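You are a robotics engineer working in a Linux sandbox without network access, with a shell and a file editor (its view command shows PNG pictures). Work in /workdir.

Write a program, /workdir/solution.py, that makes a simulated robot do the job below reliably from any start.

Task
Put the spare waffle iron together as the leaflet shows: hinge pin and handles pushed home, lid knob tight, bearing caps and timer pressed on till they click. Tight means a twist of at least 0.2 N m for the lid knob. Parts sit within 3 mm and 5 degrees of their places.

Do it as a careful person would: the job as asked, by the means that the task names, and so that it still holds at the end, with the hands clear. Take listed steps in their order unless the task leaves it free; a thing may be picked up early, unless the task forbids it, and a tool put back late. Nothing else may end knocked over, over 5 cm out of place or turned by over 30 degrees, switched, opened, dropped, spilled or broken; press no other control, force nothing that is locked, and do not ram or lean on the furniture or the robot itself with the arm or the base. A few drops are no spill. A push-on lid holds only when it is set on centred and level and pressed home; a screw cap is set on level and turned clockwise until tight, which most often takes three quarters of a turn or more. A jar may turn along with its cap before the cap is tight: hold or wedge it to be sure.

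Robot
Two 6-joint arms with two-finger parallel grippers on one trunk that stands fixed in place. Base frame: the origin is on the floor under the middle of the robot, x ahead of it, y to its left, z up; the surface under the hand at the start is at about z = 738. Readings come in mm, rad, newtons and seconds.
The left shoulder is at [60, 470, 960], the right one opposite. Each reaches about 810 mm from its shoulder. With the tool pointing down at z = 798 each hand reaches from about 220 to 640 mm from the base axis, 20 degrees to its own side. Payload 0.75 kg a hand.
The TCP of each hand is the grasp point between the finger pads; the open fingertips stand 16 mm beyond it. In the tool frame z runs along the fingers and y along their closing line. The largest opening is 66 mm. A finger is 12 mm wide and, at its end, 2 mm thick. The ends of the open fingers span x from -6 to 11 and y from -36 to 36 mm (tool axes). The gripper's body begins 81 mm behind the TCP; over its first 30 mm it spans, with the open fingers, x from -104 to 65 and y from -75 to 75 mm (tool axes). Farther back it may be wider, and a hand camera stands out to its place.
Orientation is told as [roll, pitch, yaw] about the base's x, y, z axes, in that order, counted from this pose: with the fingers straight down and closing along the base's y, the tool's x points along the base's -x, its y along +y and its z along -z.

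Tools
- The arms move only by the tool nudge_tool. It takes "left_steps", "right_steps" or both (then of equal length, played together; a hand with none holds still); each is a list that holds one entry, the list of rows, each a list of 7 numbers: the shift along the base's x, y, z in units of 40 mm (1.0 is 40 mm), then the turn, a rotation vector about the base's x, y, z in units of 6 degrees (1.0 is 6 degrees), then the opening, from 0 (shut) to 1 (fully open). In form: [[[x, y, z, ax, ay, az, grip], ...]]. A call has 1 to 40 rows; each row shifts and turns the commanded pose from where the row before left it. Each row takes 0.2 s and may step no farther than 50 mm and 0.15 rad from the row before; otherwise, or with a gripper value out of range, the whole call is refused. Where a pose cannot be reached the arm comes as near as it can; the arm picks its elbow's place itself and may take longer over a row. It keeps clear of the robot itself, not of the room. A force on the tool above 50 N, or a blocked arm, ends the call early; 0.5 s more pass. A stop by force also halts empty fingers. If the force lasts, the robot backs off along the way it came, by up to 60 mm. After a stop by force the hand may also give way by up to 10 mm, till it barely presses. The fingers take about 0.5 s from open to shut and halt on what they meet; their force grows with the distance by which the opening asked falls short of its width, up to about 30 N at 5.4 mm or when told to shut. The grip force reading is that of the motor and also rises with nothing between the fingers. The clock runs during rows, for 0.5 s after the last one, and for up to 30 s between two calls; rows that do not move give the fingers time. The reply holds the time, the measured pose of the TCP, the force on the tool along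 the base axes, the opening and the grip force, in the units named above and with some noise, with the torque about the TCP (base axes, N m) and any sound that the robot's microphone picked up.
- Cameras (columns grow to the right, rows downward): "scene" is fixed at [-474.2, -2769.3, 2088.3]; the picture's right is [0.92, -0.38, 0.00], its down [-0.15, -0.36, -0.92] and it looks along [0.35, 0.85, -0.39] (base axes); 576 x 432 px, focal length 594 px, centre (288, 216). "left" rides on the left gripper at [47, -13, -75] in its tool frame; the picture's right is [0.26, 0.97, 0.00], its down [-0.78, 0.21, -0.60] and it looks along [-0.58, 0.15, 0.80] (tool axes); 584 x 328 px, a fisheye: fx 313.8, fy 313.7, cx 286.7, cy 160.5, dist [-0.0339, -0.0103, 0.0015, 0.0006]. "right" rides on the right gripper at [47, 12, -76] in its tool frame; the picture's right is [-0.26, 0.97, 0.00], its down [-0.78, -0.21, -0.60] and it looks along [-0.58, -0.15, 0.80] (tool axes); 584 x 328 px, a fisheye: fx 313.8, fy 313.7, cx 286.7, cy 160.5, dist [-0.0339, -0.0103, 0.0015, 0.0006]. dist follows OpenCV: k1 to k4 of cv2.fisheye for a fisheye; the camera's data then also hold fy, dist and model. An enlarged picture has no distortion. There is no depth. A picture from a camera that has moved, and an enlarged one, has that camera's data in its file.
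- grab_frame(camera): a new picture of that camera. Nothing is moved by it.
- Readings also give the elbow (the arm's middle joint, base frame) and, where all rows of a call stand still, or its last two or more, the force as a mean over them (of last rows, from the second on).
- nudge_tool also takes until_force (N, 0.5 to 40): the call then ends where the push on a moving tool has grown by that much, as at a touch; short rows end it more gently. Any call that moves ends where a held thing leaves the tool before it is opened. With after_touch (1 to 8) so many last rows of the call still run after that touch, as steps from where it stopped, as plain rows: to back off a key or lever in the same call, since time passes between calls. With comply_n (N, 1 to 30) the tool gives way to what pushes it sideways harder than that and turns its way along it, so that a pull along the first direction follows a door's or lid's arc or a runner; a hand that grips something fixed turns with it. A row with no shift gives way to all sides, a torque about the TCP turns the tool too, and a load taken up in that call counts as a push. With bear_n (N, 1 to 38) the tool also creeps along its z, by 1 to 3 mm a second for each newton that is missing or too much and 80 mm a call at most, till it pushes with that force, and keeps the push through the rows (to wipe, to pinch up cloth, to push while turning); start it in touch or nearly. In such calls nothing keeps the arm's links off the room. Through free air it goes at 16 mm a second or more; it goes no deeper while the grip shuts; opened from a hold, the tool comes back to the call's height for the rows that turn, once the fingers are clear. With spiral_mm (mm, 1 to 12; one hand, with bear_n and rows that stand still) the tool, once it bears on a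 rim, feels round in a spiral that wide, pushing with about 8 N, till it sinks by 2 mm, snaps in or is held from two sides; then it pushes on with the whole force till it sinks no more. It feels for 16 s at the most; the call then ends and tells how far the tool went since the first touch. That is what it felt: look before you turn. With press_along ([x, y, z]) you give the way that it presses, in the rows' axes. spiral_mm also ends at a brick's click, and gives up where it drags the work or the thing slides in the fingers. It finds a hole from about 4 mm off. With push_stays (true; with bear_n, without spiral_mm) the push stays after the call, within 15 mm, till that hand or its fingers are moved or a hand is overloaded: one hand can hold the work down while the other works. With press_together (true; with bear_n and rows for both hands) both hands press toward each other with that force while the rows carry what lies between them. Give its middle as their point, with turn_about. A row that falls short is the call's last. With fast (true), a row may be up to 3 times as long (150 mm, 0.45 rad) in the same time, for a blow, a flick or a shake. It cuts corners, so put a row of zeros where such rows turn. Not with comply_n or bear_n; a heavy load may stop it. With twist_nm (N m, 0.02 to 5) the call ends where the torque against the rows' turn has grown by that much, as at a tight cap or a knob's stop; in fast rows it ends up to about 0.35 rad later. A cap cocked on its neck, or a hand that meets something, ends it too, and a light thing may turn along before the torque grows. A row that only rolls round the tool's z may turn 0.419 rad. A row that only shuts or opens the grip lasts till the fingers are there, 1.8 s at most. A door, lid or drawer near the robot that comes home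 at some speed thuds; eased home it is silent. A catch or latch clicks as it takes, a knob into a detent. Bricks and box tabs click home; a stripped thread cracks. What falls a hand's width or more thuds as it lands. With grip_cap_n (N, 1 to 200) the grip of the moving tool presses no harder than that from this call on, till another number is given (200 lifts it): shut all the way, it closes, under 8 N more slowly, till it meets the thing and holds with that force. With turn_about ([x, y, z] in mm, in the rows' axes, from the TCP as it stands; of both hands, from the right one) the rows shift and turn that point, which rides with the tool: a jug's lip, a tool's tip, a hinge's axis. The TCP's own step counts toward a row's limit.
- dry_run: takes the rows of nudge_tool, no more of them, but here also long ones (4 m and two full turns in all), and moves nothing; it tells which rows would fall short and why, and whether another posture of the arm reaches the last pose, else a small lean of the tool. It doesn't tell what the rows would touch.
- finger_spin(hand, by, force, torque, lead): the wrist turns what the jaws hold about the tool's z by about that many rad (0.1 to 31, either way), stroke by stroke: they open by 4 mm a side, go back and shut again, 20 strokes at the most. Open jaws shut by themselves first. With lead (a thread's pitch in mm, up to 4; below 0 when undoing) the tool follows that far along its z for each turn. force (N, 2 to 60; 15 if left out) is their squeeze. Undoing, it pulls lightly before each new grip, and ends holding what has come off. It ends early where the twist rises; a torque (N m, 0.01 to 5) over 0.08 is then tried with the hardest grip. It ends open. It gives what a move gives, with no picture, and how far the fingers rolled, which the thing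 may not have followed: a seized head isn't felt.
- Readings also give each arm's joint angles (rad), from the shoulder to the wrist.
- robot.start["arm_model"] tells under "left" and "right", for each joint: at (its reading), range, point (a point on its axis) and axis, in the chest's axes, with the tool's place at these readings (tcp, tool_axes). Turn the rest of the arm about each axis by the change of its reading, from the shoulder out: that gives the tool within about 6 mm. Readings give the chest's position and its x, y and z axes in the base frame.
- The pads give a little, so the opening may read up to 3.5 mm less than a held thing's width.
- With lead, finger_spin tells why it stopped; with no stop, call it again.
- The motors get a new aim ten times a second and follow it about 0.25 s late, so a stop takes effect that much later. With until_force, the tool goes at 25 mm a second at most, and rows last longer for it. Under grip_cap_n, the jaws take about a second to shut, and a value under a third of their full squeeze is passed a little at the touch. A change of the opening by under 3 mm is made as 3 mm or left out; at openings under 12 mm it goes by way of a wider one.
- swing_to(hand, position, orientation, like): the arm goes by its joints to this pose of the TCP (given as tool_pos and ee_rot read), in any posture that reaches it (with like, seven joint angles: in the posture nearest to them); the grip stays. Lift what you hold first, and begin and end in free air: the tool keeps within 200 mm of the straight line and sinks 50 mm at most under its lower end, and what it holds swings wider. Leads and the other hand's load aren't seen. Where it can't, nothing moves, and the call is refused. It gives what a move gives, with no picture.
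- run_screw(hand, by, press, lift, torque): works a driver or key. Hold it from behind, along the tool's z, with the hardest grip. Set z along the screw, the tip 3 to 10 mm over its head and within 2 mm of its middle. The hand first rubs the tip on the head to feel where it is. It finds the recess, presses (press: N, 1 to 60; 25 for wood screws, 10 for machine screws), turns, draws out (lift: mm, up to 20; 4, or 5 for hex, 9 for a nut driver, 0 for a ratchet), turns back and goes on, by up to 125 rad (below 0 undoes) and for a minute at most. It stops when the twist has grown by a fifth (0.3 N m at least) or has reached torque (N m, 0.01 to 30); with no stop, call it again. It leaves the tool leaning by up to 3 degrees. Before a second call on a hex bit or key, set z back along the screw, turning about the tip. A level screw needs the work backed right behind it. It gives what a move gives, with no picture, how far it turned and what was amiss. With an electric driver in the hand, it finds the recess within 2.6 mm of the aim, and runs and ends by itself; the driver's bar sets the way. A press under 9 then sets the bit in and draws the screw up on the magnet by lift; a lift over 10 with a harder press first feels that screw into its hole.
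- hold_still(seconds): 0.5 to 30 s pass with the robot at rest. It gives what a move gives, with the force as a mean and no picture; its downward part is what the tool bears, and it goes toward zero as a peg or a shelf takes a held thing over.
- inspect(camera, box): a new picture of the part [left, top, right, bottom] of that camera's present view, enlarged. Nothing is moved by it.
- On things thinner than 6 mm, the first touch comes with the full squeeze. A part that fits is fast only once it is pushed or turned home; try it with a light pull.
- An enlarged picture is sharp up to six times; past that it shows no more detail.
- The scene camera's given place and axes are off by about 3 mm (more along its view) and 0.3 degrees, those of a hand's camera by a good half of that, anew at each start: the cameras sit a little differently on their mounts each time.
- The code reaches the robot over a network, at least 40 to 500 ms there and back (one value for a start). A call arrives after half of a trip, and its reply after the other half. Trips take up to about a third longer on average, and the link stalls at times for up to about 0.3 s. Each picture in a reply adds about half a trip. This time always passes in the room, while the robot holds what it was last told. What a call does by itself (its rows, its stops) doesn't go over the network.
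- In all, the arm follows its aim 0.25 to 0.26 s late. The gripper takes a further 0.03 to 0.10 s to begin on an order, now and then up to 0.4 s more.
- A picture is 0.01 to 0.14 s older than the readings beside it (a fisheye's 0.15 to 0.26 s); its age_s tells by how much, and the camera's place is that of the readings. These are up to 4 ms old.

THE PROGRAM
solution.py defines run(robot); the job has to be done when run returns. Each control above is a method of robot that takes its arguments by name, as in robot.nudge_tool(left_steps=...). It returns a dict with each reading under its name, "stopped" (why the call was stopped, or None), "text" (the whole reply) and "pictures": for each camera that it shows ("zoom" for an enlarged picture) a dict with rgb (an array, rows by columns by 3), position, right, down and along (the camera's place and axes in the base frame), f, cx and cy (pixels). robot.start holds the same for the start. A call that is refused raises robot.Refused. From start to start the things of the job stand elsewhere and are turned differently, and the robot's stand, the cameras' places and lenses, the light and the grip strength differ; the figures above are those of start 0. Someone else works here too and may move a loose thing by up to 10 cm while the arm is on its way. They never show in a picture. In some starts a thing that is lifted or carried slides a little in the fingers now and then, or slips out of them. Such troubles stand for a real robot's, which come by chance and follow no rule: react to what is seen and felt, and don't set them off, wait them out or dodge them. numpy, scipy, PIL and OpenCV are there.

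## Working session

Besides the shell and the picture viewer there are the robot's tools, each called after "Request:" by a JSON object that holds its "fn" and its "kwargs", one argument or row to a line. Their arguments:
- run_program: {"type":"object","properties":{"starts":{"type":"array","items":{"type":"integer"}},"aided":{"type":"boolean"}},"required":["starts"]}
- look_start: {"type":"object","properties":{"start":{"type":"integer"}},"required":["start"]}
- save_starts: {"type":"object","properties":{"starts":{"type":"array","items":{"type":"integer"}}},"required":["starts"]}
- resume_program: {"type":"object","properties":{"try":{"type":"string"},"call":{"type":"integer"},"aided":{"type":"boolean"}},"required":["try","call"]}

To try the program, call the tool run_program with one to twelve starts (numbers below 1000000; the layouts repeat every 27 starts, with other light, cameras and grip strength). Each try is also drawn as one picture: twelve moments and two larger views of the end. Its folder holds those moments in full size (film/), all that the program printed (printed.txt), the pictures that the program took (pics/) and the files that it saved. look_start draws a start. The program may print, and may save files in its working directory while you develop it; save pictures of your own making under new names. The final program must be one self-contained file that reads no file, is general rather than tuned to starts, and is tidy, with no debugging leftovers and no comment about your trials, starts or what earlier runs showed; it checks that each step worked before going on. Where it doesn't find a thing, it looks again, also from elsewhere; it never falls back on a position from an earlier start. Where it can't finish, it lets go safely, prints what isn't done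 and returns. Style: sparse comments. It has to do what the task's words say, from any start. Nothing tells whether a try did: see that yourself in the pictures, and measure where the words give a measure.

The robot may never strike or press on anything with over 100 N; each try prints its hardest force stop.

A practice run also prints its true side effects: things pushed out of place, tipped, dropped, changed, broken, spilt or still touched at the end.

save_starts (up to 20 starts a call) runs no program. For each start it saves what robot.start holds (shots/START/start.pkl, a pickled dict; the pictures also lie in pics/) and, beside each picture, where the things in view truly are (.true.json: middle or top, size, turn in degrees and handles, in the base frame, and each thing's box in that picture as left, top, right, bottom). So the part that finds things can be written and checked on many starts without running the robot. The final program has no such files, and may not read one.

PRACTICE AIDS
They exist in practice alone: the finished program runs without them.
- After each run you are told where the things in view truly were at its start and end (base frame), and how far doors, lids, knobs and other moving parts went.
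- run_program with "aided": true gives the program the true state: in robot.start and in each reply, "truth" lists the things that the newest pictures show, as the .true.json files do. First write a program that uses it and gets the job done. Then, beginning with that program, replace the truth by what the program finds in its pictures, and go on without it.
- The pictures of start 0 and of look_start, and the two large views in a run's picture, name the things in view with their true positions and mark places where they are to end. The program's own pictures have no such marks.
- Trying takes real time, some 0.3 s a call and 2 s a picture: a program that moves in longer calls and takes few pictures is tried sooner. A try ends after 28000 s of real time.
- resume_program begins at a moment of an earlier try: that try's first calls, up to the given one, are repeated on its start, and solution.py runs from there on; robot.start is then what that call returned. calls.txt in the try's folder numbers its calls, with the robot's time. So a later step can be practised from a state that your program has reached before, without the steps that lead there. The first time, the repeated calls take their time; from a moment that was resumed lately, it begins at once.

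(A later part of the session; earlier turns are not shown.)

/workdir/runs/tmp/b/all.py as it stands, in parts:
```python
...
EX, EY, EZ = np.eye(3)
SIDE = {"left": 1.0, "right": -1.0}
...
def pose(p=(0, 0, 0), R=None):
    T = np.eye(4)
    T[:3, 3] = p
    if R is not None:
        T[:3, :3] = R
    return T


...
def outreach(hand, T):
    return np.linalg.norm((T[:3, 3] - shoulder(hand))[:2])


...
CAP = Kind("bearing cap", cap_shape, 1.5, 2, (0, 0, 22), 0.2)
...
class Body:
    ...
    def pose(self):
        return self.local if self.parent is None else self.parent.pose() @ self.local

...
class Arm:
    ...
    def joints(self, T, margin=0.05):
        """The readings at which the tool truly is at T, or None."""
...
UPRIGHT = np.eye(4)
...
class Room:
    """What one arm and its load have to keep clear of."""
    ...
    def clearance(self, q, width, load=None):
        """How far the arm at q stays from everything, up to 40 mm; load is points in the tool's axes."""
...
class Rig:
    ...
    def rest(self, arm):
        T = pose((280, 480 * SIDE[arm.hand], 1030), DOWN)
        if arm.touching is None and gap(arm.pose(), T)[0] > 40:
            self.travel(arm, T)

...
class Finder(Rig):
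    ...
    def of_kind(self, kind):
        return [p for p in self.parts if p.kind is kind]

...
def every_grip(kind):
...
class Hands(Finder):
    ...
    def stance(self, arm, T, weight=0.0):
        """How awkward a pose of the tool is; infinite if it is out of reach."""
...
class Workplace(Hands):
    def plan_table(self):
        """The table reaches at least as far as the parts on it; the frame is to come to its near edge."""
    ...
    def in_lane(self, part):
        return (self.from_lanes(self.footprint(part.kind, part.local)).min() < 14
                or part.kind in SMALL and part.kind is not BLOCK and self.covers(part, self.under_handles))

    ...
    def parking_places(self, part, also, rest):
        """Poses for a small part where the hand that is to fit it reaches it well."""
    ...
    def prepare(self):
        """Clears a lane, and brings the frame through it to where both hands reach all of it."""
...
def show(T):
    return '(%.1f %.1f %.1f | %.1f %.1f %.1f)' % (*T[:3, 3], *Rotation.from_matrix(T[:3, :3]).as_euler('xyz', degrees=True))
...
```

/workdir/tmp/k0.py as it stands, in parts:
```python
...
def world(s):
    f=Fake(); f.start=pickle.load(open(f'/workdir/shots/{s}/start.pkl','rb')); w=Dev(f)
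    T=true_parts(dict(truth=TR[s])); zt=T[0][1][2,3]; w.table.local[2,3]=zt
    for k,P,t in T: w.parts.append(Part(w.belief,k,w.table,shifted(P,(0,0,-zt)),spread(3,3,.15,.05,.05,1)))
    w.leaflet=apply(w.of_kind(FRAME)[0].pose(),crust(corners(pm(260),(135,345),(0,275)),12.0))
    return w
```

```bash
cd /workdir && cat src/dev_log.py src/dev_kin.py kin.py tmp/k0.py res.py exp14.py
```

```text
import pickle, time, copy
np.set_printoptions(suppress=True, precision=2, linewidth=200)
OUT = open("out.txt", "w")
def say(*a):
    print(*a, file=OUT, flush=True)
NAMES = {'waffle iron frame': (FRAME, 0), 'drip pan': (PAN, 0), 'bearing block': (BLOCK, 0), 'iron housing': (HOUSING, -41), 'eared waffle grid': (EARED, 0),
         'bossed waffle grid': (BOSSED, 0), 'iron lid': (LID, -62.5), 'hinge pin': (PIN, 0), 'iron handle': (HANDLE, 0), 'bearing cap': (CAP, 0), 'lid knob': (KNOB, 0), 'clip-on timer': (TIMER, 0)}
def true_parts(reply):
    return [(NAMES[t['name']][0], flat(*t['centre'][:2], t['foot_top_z'][0], t['yaw'] * DEG) @ flat(NAMES[t['name']][1], 0, 0), t) for t in reply.get('truth', []) if t['name'] in NAMES]
def show(T):
    return '(%.1f %.1f %.1f | %.1f %.1f %.1f)' % (*T[:3, 3], *Rotation.from_matrix(T[:3, :3]).as_euler('xyz', degrees=True))
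class Spy:
    def __init__(self, robot):
        self.robot, self.start, self.Refused, self.n, self.truth, self.pic = robot, robot.start, robot.Refused, 0, true_parts(robot.start), None
    def __getattr__(self, name):
        def call(**kw):
            r = getattr(self.robot, name)(**kw); self.n += 1
            if r.get('truth'):
                new = true_parts(r)
                for k in {k for k, _, _ in new}:
                    mine, old = [t for t in new if t[0] is k], [t for t in self.truth if t[0] is k]
                    for t in mine:
                        if old: old.pop(int(np.argmin([gap(o[1], t[1])[0] for o in old])))
                    self.truth = [t for t in self.truth if t[0] is not k] + mine + old
            if r.get('pictures'): self.pic = list(r['pictures'].values())[0]
            extra = {k: v for k, v in r.items() if not k.startswith(("left_", "right_", "chest", "stopped in")) and k not in ("text", "pictures", "truth", "time", "head pan, tilt") and v is not None and 'times;' not in k and 'joints allow' not in k and k not in ('taken', 'stops so far')}
            if extra: say('   !! call', self.n, name, str(extra)[:420])
            return r
        return call
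class Logged:
    views = None
    def picture(self, arm, *a, **k):
        view = super().picture(arm, *a, **k)
        self.flush(); self.cur = (self.robot.n, view, [])
        if self.views is not None:
            self.views.append(dict(n=self.robot.n, hand=arm.hand, pic=self.robot.pic, reply={k: v for k, v in self.reply.items() if k not in ('pictures', 'truth')}, eye=arm.eye.pose(), truth=[(k.name, T) for k, T, t in self.robot.truth]))
        return view
    def flush(self):
        if getattr(self, 'cur', None):
            n, view, marks = self.cur
            im = (255 * (view.rgb / 255.) ** 0.75).astype(np.uint8); im[~view.free] = im[~view.free] // 2 + np.uint8([0, 0, 60])
            for uv, good in marks:
                for u in uv: cv2.circle(im, tuple(np.round(u * 8).astype(int)), 4, (0, 255, 0) if good else (255, 0, 255), -1, cv2.LINE_AA, 3)
            cv2.putText(im, '%d %s' % (n, view.arm.hand), (3, 14), 0, 0.5, (255, 255, 0))
            cv2.imwrite('v%04d.jpg' % n, im[..., ::-1], [cv2.IMWRITE_JPEG_QUALITY, 90]); self.cur = None
    def record(self, view, part, fit, good):
        if getattr(self, 'cur', None) and self.cur[1] is view: self.cur[2].append((fit.trace().uv, good))
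        name = part.kind.name if hasattr(part, 'kind') else 'fingers'
        err = ''
        ts = [T for k, T, t in self.robot.truth if hasattr(part, 'kind') and k is part.kind]
        if ts:
            P = part.pose(); T = min(ts, key=lambda T: np.linalg.norm(T[:3, 3] - P[:3, 3]))
            err = 'err %s %.1f' % (P[:3, 3] - T[:3, 3], wrap(yaw_of(P) - yaw_of(T), 2 * np.pi / part.kind.turns if part.kind.turns else 1e-9) / DEG)
        say('    v%d %s %-13s %s m%.2f n%3d s%4.1f d%s %s' % (self.robot.n, view.arm.hand[0], name, 'ok ' if good else 'BAD', fit.match, fit.shown, fit.strain, show(inv(fit.C0) @ fit.C), err))
    def noted(self, view, trials):
        for t in sorted(trials, key=lambda t: -t.rank)[:4]:
            fit, kind = t.fit, t.kind
            if t.rank > 0.3:
                P = view.arm.eye.pose() @ fit.C
                k, B, _ = min(self.robot.truth, key=lambda t: np.linalg.norm(t[1][:2, 3] - P[:2, 3]), default=(kind, P, 0))
                say('      try v%d %-13s r%.2f %s m%.2f n%3d s%4.1f tint %.2f sh%s f%s at %s  true %s %.0f mm %.0f deg' % (self.robot.n, kind.name, t.rank, 'GOOD' if t.good else 'no  ', fit.match, fit.shown, fit.strain, tint(view, kind, fit.C), *by_pieces(fit, kind), P[:2, 3].round(), k.name, np.linalg.norm(B[:2, 3] - P[:2, 3]), wrap(yaw_of(P) - yaw_of(B), 2 * np.pi / (kind.turns or 99)) / DEG))
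    def noted_end(self, view, part, k, pixels, shown):
        say('      end v%d k%d px %.0f shown %.2f sense %.2f' % (self.robot.n, k, pixels, shown, part.sense))
    def advanced(self, arm, goal, way, force):
        say('      adv c%d %s F%.1f left %.1f off %s w%.1f f%s dq%s' % (self.robot.n, arm.hand[0], force, (goal()[:3, 3] - arm.pose()[:3, 3]) @ way, show(pose(arm.pose()[:3, 3] - goal()[:3, 3], arm.pose()[:3, :3] @ goal()[:3, :3].T)), arm.width, arm.force.round(), ((arm.aim + arm.sag(arm.q) - arm.q) / DEG).round(1)))
    def take(self, arm, part, grip):
        T = part.pose() @ grip.T
        say('== take', part.kind.name, arm.hand, 'c%d r %.0f tilt %.0f slant %.0f' % (self.robot.n, np.linalg.norm((T[:3, 3] - shoulder(arm.hand))[:2]), np.arccos(-T[2, 2] * .99999) / DEG, grip.slant / DEG))
        super().take(arm, part, grip)
        say('   held w%.1f' % arm.width, show(inv(pose(PAD)) @ part.local @ grip.shut @ pose(PAD)))
    moves = None
    def send(self, plans, **how):
        r = super().send(plans, **how)
        if self.moves is not None:
            for arm in plans:
                self.moves.append(dict(n=self.robot.n, hand=arm.hand, q=arm.q.copy(), aim=arm.aim.copy(), side=arm.side.copy(), load=arm.load(arm.q), free=arm.touching is None and r, bias=arm.bias.copy(), force=arm.force, moment=np.array(self.reply[arm.hand + '_moment']), sag=arm.sag(arm.q), pushing=arm.pushing))
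        return r

def save_state(w, name):
    robot, w.robot, cur, w.cur, views, w.views = w.robot, None, getattr(w, 'cur', None), None, w.views, None
    kinds = {id(k): n for n, k in globals().items() if isinstance(k, Kind)}; shapes = {id(k.shape): n for n, k in globals().items() if isinstance(k, Kind)}
    class P(pickle.Pickler):
        def persistent_id(self, o):
            if id(o) in kinds: return ('k', kinds[id(o)])
            if id(o) in shapes: return ('s', shapes[id(o)])
            if isinstance(o, type) and globals().get(o.__name__) is o: return ('c', o.__name__)
    with open('state_%s_%d.pkl' % (name, robot.n), 'wb') as f: P(f).dump({k: v for k, v in w.__dict__.items() if k not in ('moves', 'reply')})
    say('## saved', name, robot.n)
    w.robot, w.cur, w.views = robot, cur, views
def load_state(cls, robot, blob, n):
    import io, base64, zlib
    class U(pickle.Unpickler):
        def persistent_load(self, p):
            return globals()[p[1]].shape if p[0] == 's' else globals()[p[1]]
    w = cls.__new__(cls); w.__dict__.update(U(io.BytesIO(zlib.decompress(base64.b64decode(blob)))).load()); w.robot = Spy(robot); w.robot.n = n
    return w
def truth_init(w):
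    zt = w.robot.truth[0][1][2, 3]
    for k, T, t in w.robot.truth:
        w.parts.append(Part(w.belief, k, w.table, shifted(T, (0, 0, -zt)), spread(3, 3, 0.15, 0.05, 0.05, 1)))
    w.leaflet = apply(w.of_kind(FRAME)[0].pose(), crust(corners(pm(260), (135, 345), (0, 275)), 12.0))
    for arm in w.arms: w.rest(arm)
    for arm in w.arms: w.calibrate_mount(arm)
    for arm, spots in ((w.right, ((600, -170), (380, -150), (690, -640), (390, -560))), (w.left, ((600, -100), (380, -80), (400, 230), (680, 380)))):
        for spot in spots:
            w.go_to_any(arm, w.viewpoints(arm, vec(*spot, 740), 450, (70, 60, 50), (290, 150)))
            w.measure_all(w.picture(arm), within=620)
        w.rest(arm)
def finish(w):
    w.flush(); pickle.dump(w.moves, open('moves.pkl', 'wb'))
    if w.views is not None: pickle.dump(w.views, open('views.pkl', 'wb'))
def _report(self, seat):
    tr = ''; part = seat.part
    ts = [t for k, T, t in self.robot.truth if k is part.kind]
    if ts:
        t = min(ts, key=lambda t: np.linalg.norm(np.array(t['centre']) - part.centre()))
        tr = 'truth %s z%s yaw %s' % (t['centre'], t['foot_top_z'], t['yaw'])
    say('   REPORT c%d' % self.robot.n, part.kind.name, 'vs seat', show(inv(seat.pose()) @ part.pose()), tr)
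Logged.report = _report
def _troubled(self, t):
    import traceback
    say('TROUBLE c%d' % self.robot.n, repr(t), '|', ' '.join(f.name for f in traceback.extract_tb(t.__traceback__)[1:]))
Logged.troubled = _troubled
class Full(Logged, Job):
    def look_at(self, arm, at, d):
        say('=== look', arm.hand, at.round(), 'turn', self.turn, 'c%d cpu %.0f' % (self.robot.n, time.process_time()), [k.name for k in self.missing()])
        super().look_at(arm, at, d)
    def lose(self, part):
        say('LOST c%d' % self.robot.n, part.kind.name); return super().lose(part)
    def steps(self):
        st = super().steps()
        if not hasattr(self, 'seats'): self.seats = [s for _, s in st]
        return [(f, s) for (f, _), s in zip(st, self.seats)]
    def attempt(self, action, most):
        say('#### attempt done=%d' % self.done, (ORDER + (FRAME,))[self.done].name if self.frame.fitted else 'table', 'c%d t%.0f cpu%.0f' % (self.robot.n, self.reply['time'], time.process_time()))
        save_state(self, 's%d' % self.done if self.frame.fitted else 'table')
        return super().attempt(action, most)
    def go_on(self):
        if not self.frame.fitted: self.attempt(self.prepare, 8)
        steps = self.steps(); self.assemble(steps[self.done:]); self.check_over(steps)
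def judge(w):
    """the true state against the seats"""
    w.robot.grab_frame(camera='scene')
    F = [T for k, T, t in w.robot.truth if k is FRAME][0]; ideal = {}
    for s in getattr(w, 'seats', []):
        B = (F if s.base is w.frame else ideal[s.base.kind]) @ s.local; ideal[s.kind] = B
        _, T, t = min([t for t in w.robot.truth if t[0] is s.kind], key=lambda t: gap(t[1], B)[0])
        D = inv(B) @ T
        say('JUDGE %-14s %s yaw %.1f height %.1f' % (s.kind.name, apply(D, s.kind.shape.middle) - s.kind.shape.middle, wrap(yaw_of(D), 2 * np.pi / (s.kind.turns or 9999)) / DEG, t['foot_top_z'][1] - t['foot_top_z'][0]))
def full_run(w, action):
    import traceback
    try:
        action(); say('FINISHED')
    except Exception:
        traceback.print_exc(file=OUT); say('FAILED')
    try:
        w.stand_back(); judge(w)
    except Exception:
        traceback.print_exc(file=OUT)
    finish(w)
def run_steps(w, first, last):
    w.frame.fitted = True
    if not hasattr(w, 'seats'): w.seats = [s for _, s in w.steps()]
    for k, (step, _) in enumerate(w.steps()):
        if first <= k <= last:
            say('#### step', k, step.__name__, 'c%d t%.0f cpu%.0f' % (w.robot.n, w.reply['time'], time.process_time()))
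            w.do_step(step, w.seats[k]); save_state(w, 's%d' % (k + 1))
def patch(w):
    for k, v in dict(clicks=0, pops=0, lost=[], turn=0, leads=[]).items(): w.__dict__.setdefault(k, v)
    for p in w.parts:
        for k, v in dict(trust=3, sense=1, rested=p.local).items(): p.__dict__.setdefault(k, v)
    if not hasattr(w, 'probe'): w.probe = Part(w.belief, KNOB, w.table, np.eye(4), np.zeros((6, 6)))
    for arm in w.arms:
        arm.eased = arm.watched = None; arm.slipped = False
        if not hasattr(arm, 'borne'): arm.borne, arm.borne_at = 0.0, np.zeros(3)

class Kin:
    """kinematic stand-in: arms go exactly where planned, pictures always agree"""
    def send(self, plans, **how):
        for arm in plans:
            arm.q = arm.last.copy()
            arm.width = 66 * arm.grip if arm.grip > 0 or getattr(arm, 'meets', None) is None else arm.meets
        self.calls += 1
        return True
    calls = pics = 0
    def get_in_step(self, arm): pass
    def picture(self, arm, *a):
        self.pics += 1
        return type('V', (), dict(arm=arm))
    def measure(self, view, part, least=0): return True
    def measure_work(self, *a, **k): return True
    def measure_all(self, *a, **k): pass
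    def troubled(self, t):
        import traceback; say('TROUBLE', t); traceback.print_exc(file=OUT); print('   trouble', self.doing, t)
    def press(self, *a):
        super().press(*a); self.clicks += 1
    def move_large(self, part, *a):
        print(' mv', part.kind.name[:3], end=''); super().move_large(part, *a)
    def stroke(self, *a): return True
    def draw_nearer(self, part):
        was = part.pose(); super().draw_nearer(part); print('   drag', part.kind.name, gap(was, part.pose())[0].round())
    def poke(self, *a): super().poke(*a)
    def fit_handle(self, seat):
        super().fit_handle(seat); self.poke(self.right, seat, vec(37, 0, 12))
    def do_step(self, step, seat):
        self.doing = seat.kind.name; say(' step', seat.kind.name); super().do_step(step, seat)
    doing = 'table'
    def calibrate_mount(self, arm): pass
    def study_by_both(self, *a): pass
    def bring_by_both(self, seat, lead):
        plan = self.plan_both(seat, seat.part.pose())
        if plan:
            for arm, g in zip(self.arms, plan[1:]): arm.meets = g.width
            print('   both', seat.kind.name[:5], seat.part.pose()[:2, 3].round(), round(yaw_of(seat.part.pose()) / DEG), '%.1f' % plan[0], *[(int(apply(g.T, PAD)[0]), round(np.arccos(-g.T[2, 2] * .99999) / DEG), round(Room(self, a, False, [seat.part]).clearance(a.joints(seat.part.pose() @ g.T), g.opening)), round(float(a.effort(a.joints(B @ g.T), seat.kind.weight / 2)), 1)) for a, g, B in zip(self.arms, plan[1:], (seat.pose(), seat.part.pose()))], end='')
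        super().bring_by_both(seat, lead)
    def grasp(self, arm, part, grip):
        arm.meets = grip.width
        super().grasp(arm, part, grip)
    def take(self, arm, part, grip):
        T = part.pose() @ grip.T
        say('  take', part.kind.name, arm.hand, 'r %.0f tilt %.0f slant %.0f' % (np.linalg.norm((T[:3, 3] - shoulder(arm.hand))[:2]), np.arccos(-T[2, 2] * .99999) / DEG, grip.slant / DEG))
        super().take(arm, part, grip)
    def let_go(self, arm, base, local, cov):
        T = arm.pose()
        say('     put', 'r %.0f tilt %.0f effort %.1f' % (np.linalg.norm((T[:3, 3] - shoulder(arm.hand))[:2]), np.arccos(-T[2, 2] * .99999) / DEG, arm.effort(arm.q, arm.held.kind.weight)))
        super().let_go(arm, base, local, cov)
for _name in ('learn',): pass
import pickle,os,sys,glob,traceback
sys.path.insert(0,'/workdir')
from topview import truth_of
TR={s:truth_of(s) for s in range(27)}
src=''.join(open(f).read() for f in sorted(glob.glob('/workdir/src/[a-z]_*.py'))+['/workdir/src/dev_log.py','/workdir/src/dev_kin.py'])
D='/workdir/runs/tmp/'+os.environ.get('TAG','x'); os.makedirs(D,exist_ok=True); os.chdir(D); open('all.py','w').write(src)
exec(compile(src,'all.py','exec'))
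Arm.learn=lambda self:None
Top=globals().get('Job',Workplace)
class Dev(Kin,Top): pass
class Fake:
    class Refused(Exception): pass
def draw(w,k=0.33):
    im=np.full((int(760*k),int(1560*k),3),255,np.uint8)
    px=lambda P:((np.c_[680-P[:,1],920-P[:,0]])*k).astype(int)
    for sy in (470,-470): cv2.circle(im,tuple(px(np.array([[60,sy]]))[0].tolist()),int(560*k),(180,220,180),1)
    cv2.polylines(im,[px(apply(w.axes,[(*p,0) for p in rectangle((w.low[0],w.high[0]),(w.low[1],w.high[1]))]))],True,(200,200,200))
    COL={BLOCK:(255,100,0),CAP:(0,0,0),HANDLE:(0,0,255),PIN:(255,0,255),KNOB:(60,60,60),TIMER:(0,160,160)}
    for p in w.parts:
        for u,v in px(apply(p.pose(),p.kind.skin)):
            if 0<=v<im.shape[0] and 0<=u<im.shape[1]: im[v,u]=COL.get(p.kind,(150,150,150))
    return im
ims=[]
for s in eval(sys.argv[1]):
    f=Fake(); f.start=pickle.load(open(f'/workdir/shots/{s}/start.pkl','rb')); w=Dev(f); t0=time.process_time()
    T=true_parts(dict(truth=TR[s])); zt=T[0][1][2,3]; w.table.local[2,3]=zt
    for k,P,t in T: w.parts.append(Part(w.belief,k,w.table,shifted(P,(0,0,-zt)),spread(3,3,.15,.05,.05,1)))
    w.leaflet=apply(w.of_kind(FRAME)[0].pose(),crust(corners(pm(260),(135,345),(0,275)),12.0))
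    say('START',s); res='ok'; im=None
    try:
        for arm in w.arms: w.rest(arm)
        w.plan_table(); w.attempt(w.prepare, 3); im=draw(w)
        if len(sys.argv)>2: st=w.steps(); w.assemble(st); w.check_over(st); w.stand_back()
    except Trouble as e: res=w.doing+": "+str(e); im=None; say('TROUBLE',e); traceback.print_exc(file=OUT)
    print(s,len(T),res,'calls',w.calls,'pics',w.pics,'cpu %.0f'%(time.process_time()-t0),w.frame.pose()[:2,3],flush=True)
    im=draw(w) if im is None else im; cv2.putText(im,'%d %s'%(s,res),(5,15),0,0.5,(0,0,0)); ims.append(im)
while len(ims)%4: ims.append(ims[0]*0)
cv2.imwrite('a.png',np.vstack([np.hstack(ims[i:i+4]) for i in range(0,len(ims),4)]))
import pickle,os,sys,glob,traceback
sys.path.insert(0,'/workdir')
from topview import truth_of
TR={s:truth_of(s) for s in range(27)}
src=''.join(open(f).read() for f in sorted(glob.glob('/workdir/src/[a-z]_*.py'))+['/workdir/src/dev_log.py','/workdir/src/dev_kin.py'])
D='/workdir/runs/tmp/'+os.environ.get('TAG','x'); os.makedirs(D,exist_ok=True); os.chdir(D); open('all.py','w').write(src)
exec(compile(src,'all.py','exec'))
Arm.learn=lambda self:None
Top=globals().get('Job',Workplace)
class Dev(Kin,Job): pass
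class Fake:
    class Refused(Exception): pass
def world(s):
    f=Fake(); f.start=pickle.load(open(f'/workdir/shots/{s}/start.pkl','rb')); w=Dev(f)
    T=true_parts(dict(truth=TR[s])); zt=T[0][1][2,3]; w.table.local[2,3]=zt
    for k,P,t in T: w.parts.append(Part(w.belief,k,w.table,shifted(P,(0,0,-zt)),spread(3,3,.15,.05,.05,1)))
    w.leaflet=apply(w.of_kind(FRAME)[0].pose(),crust(corners(pm(260),(135,345),(0,275)),12.0))
    return w
"""res.py RUN STATE 'code' -> builds solution.py that resumes there"""
import sys,glob,base64,zlib,subprocess,re
f=glob.glob(f'runs/{sys.argv[1]}/state_{sys.argv[2]}_*.pkl')[0]; n=int(f[:-4].split('_')[-1])
code=sys.argv[3]
if code.endswith('.py'): code=open(code).read()
blob=base64.b64encode(zlib.compress(open(f,'rb').read())).decode()
body='\n'.join('        '+l for l in code.split('\n'))
open('tmp/exp.py','w').write(f'''
class Dev(Full): pass
BLOB = "{blob}"
def run(robot):
    import traceback
    w = load_state(Dev, robot, BLOB, {n}); w.views = []; w.moves = []; w.reply = robot.start
    patch(w)
    try:
{body}
    except Exception:
        traceback.print_exc(file=OUT)
    finish(w)
''')
subprocess.run('./mk.sh src/dev_log.py tmp/exp.py',shell=True); print('resume',sys.argv[1],'call',n)

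def run(robot):
    w = Full(Spy(robot)); w.moves = []
    full_run(w, w.work)
```

```bash
cd /workdir && cat src/h_world.py
```

```text
# ---------------------------------------------------------------- moving and looking

class Trouble(Exception):
    """A step that did not work."""


class Missing(Trouble):
    """A part that is nowhere to be seen."""


class Part(Body):
    def __init__(self, belief, kind, parent, local, cov):
        super().__init__(belief, parent, local, cov, kind.shape)
        self.kind, self.fitted, self.trust, self.sense, self.rested = kind, False, 1, 0.0, local

    def centre(self):
        return apply(self.pose(), self.shape.middle)

    def rides_on(self, body):
        return self.parent is body or (isinstance(self.parent, Part) and self.parent.rides_on(body))


def alike(kind, T):
    """All poses in which a part looks as at T."""
    turns = kind.turns or 24
    return [T @ flat(0, 0, 0, 2 * np.pi * k / turns) for k in range(turns)]


def seen_from(T, cov):
    """A covariance given at the pose T of a body's axes, in the body's own axes."""
    return adjoint(T) @ cov @ adjoint(T).T


def lying(local, shift, turn):
    return seen_from(pose(R=local[:3, :3].T), spread(shift, shift, 0.15, 0.05, 0.05, turn))


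class Room:
    """What one arm and its load have to keep clear of."""

    def __init__(self, world, arm, partner=True, without=()):
        self.arm, self.floor, self.partner = arm, world.table.local[2, 3], partner
        other = world.other(arm)
        things = [apply(p.pose(), p.kind.skin) for p in world.parts if not p.rides_on(arm) and p not in without]
        self.things = cKDTree(np.vstack([world.leaflet] + things), balanced_tree=False)
        self.other_hand = cKDTree(apply(other.pose(), hand_points(other.width)))
        self.other_limbs = cKDTree(other.limbs())

    def from_partner(self, q, P=None):
        P, limbs = apply(self.arm.pose(q), hand_points(66))[::3] if P is None else P, self.arm.limbs(q)
        return min(nearest(self.other_hand, P, 65).min() - 25, nearest(self.other_limbs, P, 110).min() - 70,
                   nearest(self.other_hand, limbs, 110).min() - 70, nearest(self.other_limbs, limbs, 150).min() - 110)

    def clearance(self, q, width, load=None):
        """How far the arm at q stays from everything, up to 40 mm; load is points in the tool's axes."""
        P = hand_points(width)
        slack = np.clip(-0.12 * (P[:, 2] + 15), 0, 9)
        if load is not None:
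            P, slack = np.vstack([P, load]), np.r_[slack, np.zeros(len(load))]
        P = apply(self.arm.pose(q), P)
        apart = np.min([nearest(self.things, P, 50), P[:, 2] - self.floor, from_platform(P)], axis=0) - slack
        return min(self.from_partner(q, P[::3]) if self.partner else 40, apart.min(),
                   nearest(self.things, self.arm.limbs(q), 90).min() - 50, 40)


def nearest(tree, points, most):
    return tree.query(points, distance_upper_bound=most)[0]


class Rig:
    """The robot with what it knows of the table."""

    def __init__(self, robot):
        self.robot, self.belief = robot, Belief()
        self.left, self.right = self.arms = [Arm(hand, robot.start, self.belief) for hand in SIDE]
        self.table = Body(self.belief, None, flat(0, 0, 740), spread(0, 0, 7, 0, 0, 0))
        self.parts, self.lost, self.leaflet, self.clicks, self.pops = [], [], np.zeros((1, 3)), 0, 0

    def other(self, arm):
        return self.right if arm is self.left else self.left

    def note(self, reply):
        for arm in self.arms:
            arm.note(reply)
        self.reply = reply
        heard = str(reply.get("heard"))
        self.clicks += heard.count("snap") + heard.count("click")
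        self.pops += heard.count("pop")
        return reply

    def send(self, plans, **how):
        """Plays rows for one or both arms; False if they were cut short."""
        count = max(len(rows) for rows in plans.values())
        for first in range(0, count, 40):
            steps = {arm.hand + "_steps": [(rows + arm.still(count - len(rows)))[first:first + 40]]
                     for arm, rows in plans.items()}
            reply = self.note(self.robot.nudge_tool(**steps, **how))
            short = bool(reply["stopped"]) or any("out of reach" in key for key in reply)
            if short or "bear_n" in how or "comply_n" in how:
                for arm in plans:
                    arm.lose_track()
            for arm in self.arms:
                if arm.held and "left the tool" in str(reply["stopped"]) and f"{arm.hand} hand" in reply["stopped"]:
                    arm.slipped = True
                    raise Trouble(f"the {arm.held.kind.name} slipped out")
            if short:
                return False
        return True

    def get_in_step(self, arm):
        """Rows count from the robot's own aim; a swing on the spot makes that known again."""
        if not arm.in_step:
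            T = arm.command
            try:
                self.note(self.robot.swing_to(
                    hand=arm.hand, position=T[:3, 3].tolist(), like=np.insert(arm.q, 2, 0).tolist(),
                    orientation=Rotation.from_matrix(T[:3, :3] @ DOWN).as_euler("xyz").tolist()))
                arm.in_step = True
            except self.robot.Refused:
                pass

    def set_grip(self, arm, width):
        arm.grip = float(np.clip(width / 66, 0, 1))
        self.send({arm: arm.still(4)})

    def line(self, arm, A, B, step):
        far, turned = gap(A, B)
        n = int(max(far / step, turned * 300 / step)) + 1
        path = [arm.joints(blend(A, B, (k + 1) / n), 0.0) for k in range(n)]
        return None if any(q is None for q in path) else path

    def glide(self, arm, T, step=12.0, **how):
        """A straight move of the tool."""
        path = None if T is None else self.line(arm, arm.pose(), T, step)
        if path is None:
            raise Trouble(f"the {arm.hand} hand does not reach")
        self.get_in_step(arm)
        free = self.send({arm: arm.rows(path) + arm.still(2)}, **how)
        if free and arm.touching is None:
            arm.learn()
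        return free

    def play(self, arm, poses, push=(0, 0, 0)):
        """Goes through some poses, a row for each, with a steady push."""
        path = [arm.joints(T, 0.0) for T in poses]
        if any(q is None for q in path):
            raise Trouble(f"the {arm.hand} hand does not reach")
        self.get_in_step(arm)
        arm.pushing = vec(*push)
        self.send({arm: arm.rows(path, [arm.pushing] * len(path)) + arm.still(1)})

    def settle(self, arm, goal, within=0.8, tries=4):
        """Repeats small moves till the tool is at the pose that goal() gives."""
        for _ in range(tries):
            far, turned = gap(arm.pose(), goal())
            if far < within and turned < within * DEG:
                break
            self.glide(arm, goal(), 6.0)

    def load_of(self, arm):
        carried = [apply(inv(arm.pose()) @ p.pose(), p.kind.coarse) for p in self.parts if p.rides_on(arm)]
        return thinned(np.vstack(carried), 12.0) if carried else None

    def raised(self, arm, T, height):
        """A pose above T, drawn in towards the shoulder as far as it has to be."""
        inward = unit((shoulder(arm.hand) - T[:3, 3]) * (1, 1, 0))
        return next((B for B in (shifted(T, height * EZ + inward * d) for d in range(0, 200, 20))
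                     if arm.joints(B) is not None), None)

    def climb(self, arm, q, aside, height, step):
        """Legs that lead from q a step aside and then straight up; None if they are out of reach."""
        legs, A = [], arm.pose(q)
        for shift, up in ((aside, min(height, 25) * any(aside)), (0 * aside, height)):
            if any(shift) or up:
                B = self.raised(arm, shifted(A, shift), up)
                legs.append(None if B is None else self.line(arm, A, B, step))
                if legs[-1] is None:
                    return None
                A = B
        return legs

    def route(self, arm, q, room):
        """Legs of a way to q: up, across by the joints and down, with a step aside where that is needed."""
        load, step = self.load_of(arm), 34.0 if arm.held is None else 24.0
        width, dice, heights = max(arm.width, 66 * arm.grip), self.belief.dice, (0, 50, 110, 180, 260)
        ends = [(arm.pose(e)[:3, 3], min(room.clearance(e, width, load), 18) - 2) for e in (arm.q, q)]
        ways = [(0 * EZ, a, 0 * EZ, b) for a, b in sorted(((a, b) for a in heights for b in heights), key=sum)]
        ways += [(vec(*dice.randn(2), 0) * (50 + k / 2), dice.choice(heights), vec(*dice.randn(2), 0) * 70 * (k % 3 == 2),
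                  dice.choice(heights)) for k in range(240)]
        best, strength = (-99, None), max(STRENGTH, arm.effort(arm.q, arm.borne) + 0.2)
        for aside, up, beside, down in ways:
            rise, fall = self.climb(arm, arm.q, aside, up, 0.7 * step), self.climb(arm, q, beside, down, 0.7 * step)
            if rise is None or fall is None:
                continue
            a, fall = rise[-1][-1] if rise else arm.q, sum(fall, [q])[::-1]
            n = int(max(np.abs(fall[0] - a) * (650, 650, 500, 300, 300, 270)) / step) + 1
            legs = rise + [list(np.linspace(a, fall[0], n + 1)[1:]), fall[1:]]
            worst, path = 0, sum(legs, [])
            for p in path[2::4] + path[::4] + path[1::2]:
                need = min([18] + [c + 0.12 * np.linalg.norm(arm.pose(p)[:3, 3] - at) for at, c in ends])
                worst = min(worst, room.clearance(p, width, load) - need, 20 * (strength - arm.effort(p, arm.borne)))
                if worst < best[0]:
                    break
            if worst > best[0]:
                best = worst, legs
            if worst > -2 * any(aside) - 0.01:
                break
        return best[1] if best[0] > -7 else None

    def travel(self, arm, T):
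        q = arm.joints(T)
        legs = None if q is None else self.route(arm, q, Room(self, arm))
        if legs is None:
            raise Trouble(f"no free way for the {arm.hand} hand")
        self.get_in_step(arm)
        arm.watched = None
        rows = sum((arm.rows(leg) + arm.still(2) for leg in legs if leg), [])
        if not self.send({arm: rows}):
            raise Trouble(f"the {arm.hand} hand was stopped on its way")
        arm.learn()

    def rest(self, arm):
        T = pose((280, 480 * SIDE[arm.hand], 1030), DOWN)
        if arm.touching is None and gap(arm.pose(), T)[0] > 40:
            self.travel(arm, T)

    def viewpoints(self, arm, target, distance, steepness, pixel=(290, 115)):
        """Reachable tool poses that show the target from the given steepness, the handiest first."""
        ray = arm.eye.local[:3, :3] @ arm.lens.T[:3, :3].T @ arm.lens.rays(pixel)
        side = unit(np.cross(ray, EX))
        M = np.array([ray, side, np.cross(ray, side)])
        outward, found = np.arctan2(*(target - shoulder(arm.hand))[1::-1]), []
        for elevation in steepness:
            for bearing in outward + np.arange(-90, 91, 15) * DEG:
                for roll in (0, -0.5, 0.5):
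                    R = rz(bearing) @ ry(elevation * DEG) @ rx(roll) @ M
                    T = pose(target - R @ (ray * distance + arm.eye.local[:3, 3]), R)
                    q = arm.joints(T, 0.12)
                    if q is not None and from_platform(np.linspace(target, target - R @ ray * distance, 20)).min() > 30:
                        found.append((abs(q[3]) + 0.5 * abs(q[5]) + 0.015 * abs(elevation - steepness[0]), T))
        return [T for _, T in sorted(found, key=lambda f: f[0])]

    def go_to_any(self, arm, poses):
        room = Room(self, arm)
        for T in poses:
            if room.clearance(arm.joints(T), 66, self.load_of(arm)) > 25:
                try:
                    self.travel(arm, T)
                    return True
                except Trouble:
                    pass
        return False

    def picture(self, arm, at=None, size=None):
        """A view of the hand's camera; if a point is given, enlarged to so many mm around it."""
        limit, half = vec(*arm.lens.rgb.shape[1::-1]), np.inf
        if at is not None:
            P = apply(inv(arm.eye.pose()), at)
            half = max(size / 2 * arm.lens.f[0] / np.linalg.norm(P), 45)
        if half > 0.7 * limit[1]:
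            pic = self.robot.grab_frame(camera=arm.hand)["pictures"][arm.hand]
        else:
            half = min(half, limit[1] / 2)
            middle = np.clip(arm.lens.pixels(P), half, limit - half)
            box = np.r_[middle - half, middle + half].astype(int).tolist()
            pic = self.robot.inspect(camera=arm.hand, box=box)["pictures"]["zoom"]
        view = View(pic)
        view.arm = arm
        arm.mask(view)
        return view

    def pictures(self, arms, at, size):
        """Views of a point by those hands that have it before their cameras."""
        for arm in arms:
            P = apply(inv(arm.eye.pose()), at)
            off = np.abs(arm.lens.pixels(P) - arm.lens.c) - 0.3 * size * arm.lens.f[0] / np.linalg.norm(P)
            if np.all(off < arm.lens.c) and np.linalg.norm(P) < 700:
                yield self.picture(arm, at, size)

    def in_the_way(self, view, part):
        back, other = inv(view.arm.eye.pose()), self.other(view.arm)
        sight = unit(apply(back, part.centre()))
        near = [(p.shape, back @ p.pose()) for p in self.parts if p is not part and np.linalg.norm(
            np.cross(sight, apply(back, p.centre()))) < p.shape.size + part.shape.size]
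        return near + [(hand_shape(other.width), back @ other.pose())]

    def expect(self, view, part):
        C, _, S = self.belief.relative(view.arm.eye, part)
        return Fit(view, part.shape, C, S, self.in_the_way(view, part))

    def measure(self, view, part, least=0.41):
        """Fits a part to a view and takes that in; None if the view does not show enough of it."""
        fit = self.expect(view, part)
        if fit.trace().weight.sum() < 14:
            return None
        fit = fit.best(self.belief.dice)
        good = bool(fit.shown > 12 and fit.match - 0.006 * fit.strain > least and fit.strain < 35)
        if good:
            self.belief.take(view.arm.eye, part, fit)
        self.record(view, part, fit, good)
        return good

    def record(self, view, part, fit, good):
        pass

    def search(self, view, parts, loosen, leeways=(3, 8)):
        """Measures parts; if none of them fits, again with the leeway that loosen gives."""
        results = [self.measure(view, p) for p in parts]
        if any(results) or all(r is None for r in results):
            return any(results)
        kept = self.belief.P.copy()
        for much in leeways:
            loosen(much)
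            if any([self.measure(view, p, 0.46 + 0.004 * much) for p in parts]):
                return True
        self.belief.P = kept
        return False

    def unsettle(self, much=1.0):
        """A touch may have shifted the work, and its parts within their play."""
        play = {FRAME: spread(1, 1, 0.02, 0.01, 0.01, 0.4) * much ** 2, HOUSING: spread(0.5, 0.1, 0.1, 0.2, 0.03, 0.03),
                LID: seen_from(pose((-116, 0, 10)), spread(0.3, 0.3, 0.1, 0.1, 0.05, 0.5))}
        for part in self.parts:
            if part.fitted:
                part.loosen(play.get(part.kind, spread(0.2, 0.2, 0.1, 0.2, 0.2, 0.3)))

    def measure_work(self, view, but=None, leeways=(3, 8)):
        """Measures what is built so far, beginning with the parts that show most."""
        shown = {p: self.expect(view, p).trace(2000).weight.sum() for p in self.parts if p.fitted and p is not but}
        built = sorted((p for p in shown if shown[p] >= 14), key=lambda p: -shown[p])
        seen = self.search(view, built[:2], self.unsettle, leeways)
        return any([self.measure(view, p) for p in built[2:]]) or seen

    def lose(self, part):
        self.parts.remove(part)
        self.lost.append(part)
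        part.fitted = False
        return Trouble(f"the {part.kind.name} is not where it was")

    def calibrate_mount(self, arm):
        for width in (40, 66):
            self.set_grip(arm, width)
            view = self.picture(arm, arm.pose()[:3, 3], 95)
            view.free = view.rgb.max(2) > 0
            C, _, S = self.belief.relative(arm.eye, arm.fingers)
            fit = Fit(view, finger_edges(arm.width), C, S).best(self.belief.dice)
            if fit.match > 0.45:
                self.belief.take(arm.eye, arm.fingers, fit)
            self.record(view, arm.fingers, fit, fit.match > 0.45)
```

```bash
cd /workdir && cat > tmp/k19.py <<'E'
exec(open('/workdir/tmp/k0.py').read())
w=world(19)
for arm in w.arms: w.rest(arm)
w.plan_table()
print(w.stops, w.low, w.high)
for p in w.parts: print(p.kind.name, show(p.pose()), [round(outreach(h,p.pose())) for h in SIDE])
try: w.prepare()
except Trouble as t:
    traceback.print_exc()
for p in w.parts: print(p.kind.name, show(p.pose()), w.in_lane(p))
for p in w.of_kind(CAP):
    pl=w.parking_places(p,(),UPRIGHT); print(len(pl), [(round(c,2),T[:2,3].round()) for c,T in sorted(pl,key=lambda p:p[0])[:5]])
    for arm in w.arms:
        R=Room(w,arm,False)
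        r=[(round(w.stance(arm,p.pose()@g.T),2), g.width, round(R.clearance(arm.joints(p.pose()@g.T),g.opening),1), arm.joints(p.pose()@g.T@pose(-55*EZ)) is not None) for g in every_grip(CAP) if w.stance(arm,p.pose()@g.T)<np.inf]
        print(arm.hand, sorted(r)[:8])
E
python tmp/k19.py
```

```text
[array([   0.  , -239.61]), array([ -81.91, -239.61])] [-609.7  -345.61] [577.24 176.16]
frame (680.0 -195.0 744.0 | 0.0 0.0 -86.0) [909, 678]
drip pan (760.0 -642.0 744.0 | 0.0 0.0 -115.0) [1314, 721]
bearing block (437.0 -152.0 744.0 | 0.0 0.0 159.0) [727, 493]
bearing block (476.0 -312.0 744.0 | 0.0 0.0 89.0) [886, 445]
housing (402.7 177.8 744.0 | 0.0 0.0 -84.0) [450, 733]
eared grid (665.0 93.0 744.0 | 0.0 0.0 -88.0) [713, 826]
bossed grid (733.0 333.0 744.0 | 0.0 0.0 -69.0) [687, 1048]
lid (478.9 -535.5 744.0 | 0.0 0.0 -89.0) [1089, 424]
hinge pin (645.0 -455.0 744.0 | 0.0 0.0 -28.0) [1094, 585]
handle (548.0 -303.0 744.0 | 0.0 0.0 -95.0) [914, 516]
handle (509.0 -215.0 744.0 | 0.0 0.0 -153.0) [819, 516]
bearing cap (531.0 -126.0 744.0 | 0.0 0.0 4.0) [760, 583]
bearing cap (405.0 -277.0 744.0 | 0.0 0.0 162.0) [823, 395]
lid knob (486.0 -363.0 744.0 | 0.0 0.0 -97.0) [936, 439]
timer (755.0 -457.0 744.0 | 0.0 0.0 -169.0) [1159, 695]
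 mv houframe (680.0 -195.0 744.0 | 0.0 0.0 -86.0) True
drip pan (760.0 -642.0 744.0 | 0.0 0.0 -115.0) False
bearing block (389.8 -426.1 744.0 | 0.0 0.0 -86.0) False
bearing block (400.8 -726.1 744.0 | 0.0 0.0 -26.0) False
housing (420.8 277.8 744.0 | 0.0 0.0 -117.0) False
eared grid (665.0 93.0 744.0 | 0.0 0.0 -88.0) False
bossed grid (733.0 333.0 744.0 | 0.0 0.0 -69.0) False
lid (478.9 -535.5 744.0 | 0.0 0.0 -89.0) False
hinge pin (645.0 -455.0 744.0 | 0.0 0.0 -28.0) False
handle (569.4 -413.5 744.0 | 0.0 0.0 -176.0) False
handle (393.4 95.4 744.0 | 0.0 0.0 -116.0) False
bearing cap (531.0 -126.0 744.0 | 0.0 0.0 4.0) True
bearing cap (541.8 -736.3 744.0 | 0.0 0.0 154.0) False
lid knob (416.5 -664.8 744.0 | 0.0 0.0 -116.0) False
timer (755.0 -457.0 744.0 | 0.0 0.0 -169.0) False
1758 [(np.float64(0.42), array([556., 357.])), (np.float64(0.42), array([556., 357.])), (np.float64(0.5), array([557., 337.])), (np.float64(0.5), array([557., 337.])), (np.float64(0.5), array([556., 347.]))]
left []
right [(np.float64(0.2), 49, np.float64(7.1), True), (np.float64(0.29), 31, np.float64(8.7), True), (np.float64(0.32), 31, np.float64(8.7), True), (np.float64(0.34), 49, np.float64(7.2), True), (np.float64(0.37), 49, np.float64(7.2), True), (np.float64(0.4), 49, np.float64(7.1), True), (np.float64(0.42), 31, np.float64(8.6), True), (np.float64(0.43), 31, np.float64(8.8), True)]
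1784 [(np.float64(0.42), array([556., 357.])), (np.float64(0.42), array([556., 357.])), (np.float64(0.5), array([557., 337.])), (np.float64(0.5), array([557., 337.])), (np.float64(0.5), array([556., 347.]))]
left []
right [(np.float64(0.0), 49, np.float64(7.0), True), (np.float64(0.12), 31, np.float64(8.8), True), (np.float64(0.13), 31, np.float64(8.8), True), (np.float64(0.13), 49, np.float64(7.2), True), (np.float64(0.26), 49, np.float64(7.2), True), (np.float64(0.27), 31, np.float64(8.7), True), (np.float64(0.28), 31, np.float64(8.7), True), (np.float64(0.29), 31, np.float64(8.7), True)]Traceback (most recent call last):
  File "/workdir/tmp/k19.py", line 7, in <module>
    try: w.prepare()
         ~~~~~~~~~^^
  File "all.py", line 2408, in prepare
    self.park(min(waiting, key=lambda p: p.local[1, 3]))
    ~~~~~~~~~^^^^^^^^^^^^^^^^^^^^^^^^^^^^^^^^^^^^^^^^^^^
  File "all.py", line 2351, in park
    self.shift_to(part, self.arms, self.parking_places(part, also, UPRIGHT))
    ~~~~~~~~~~~~~^^^^^^^^^^^^^^^^^^^^^^^^^^^^^^^^^^^^^^^^^^^^^^^^^^^^^^^^^^^
  File "all.py", line 2327, in shift_to
    raise Trouble(f"no way to move the {part.kind.name}")
Trouble: no way to move the bearing cap
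```

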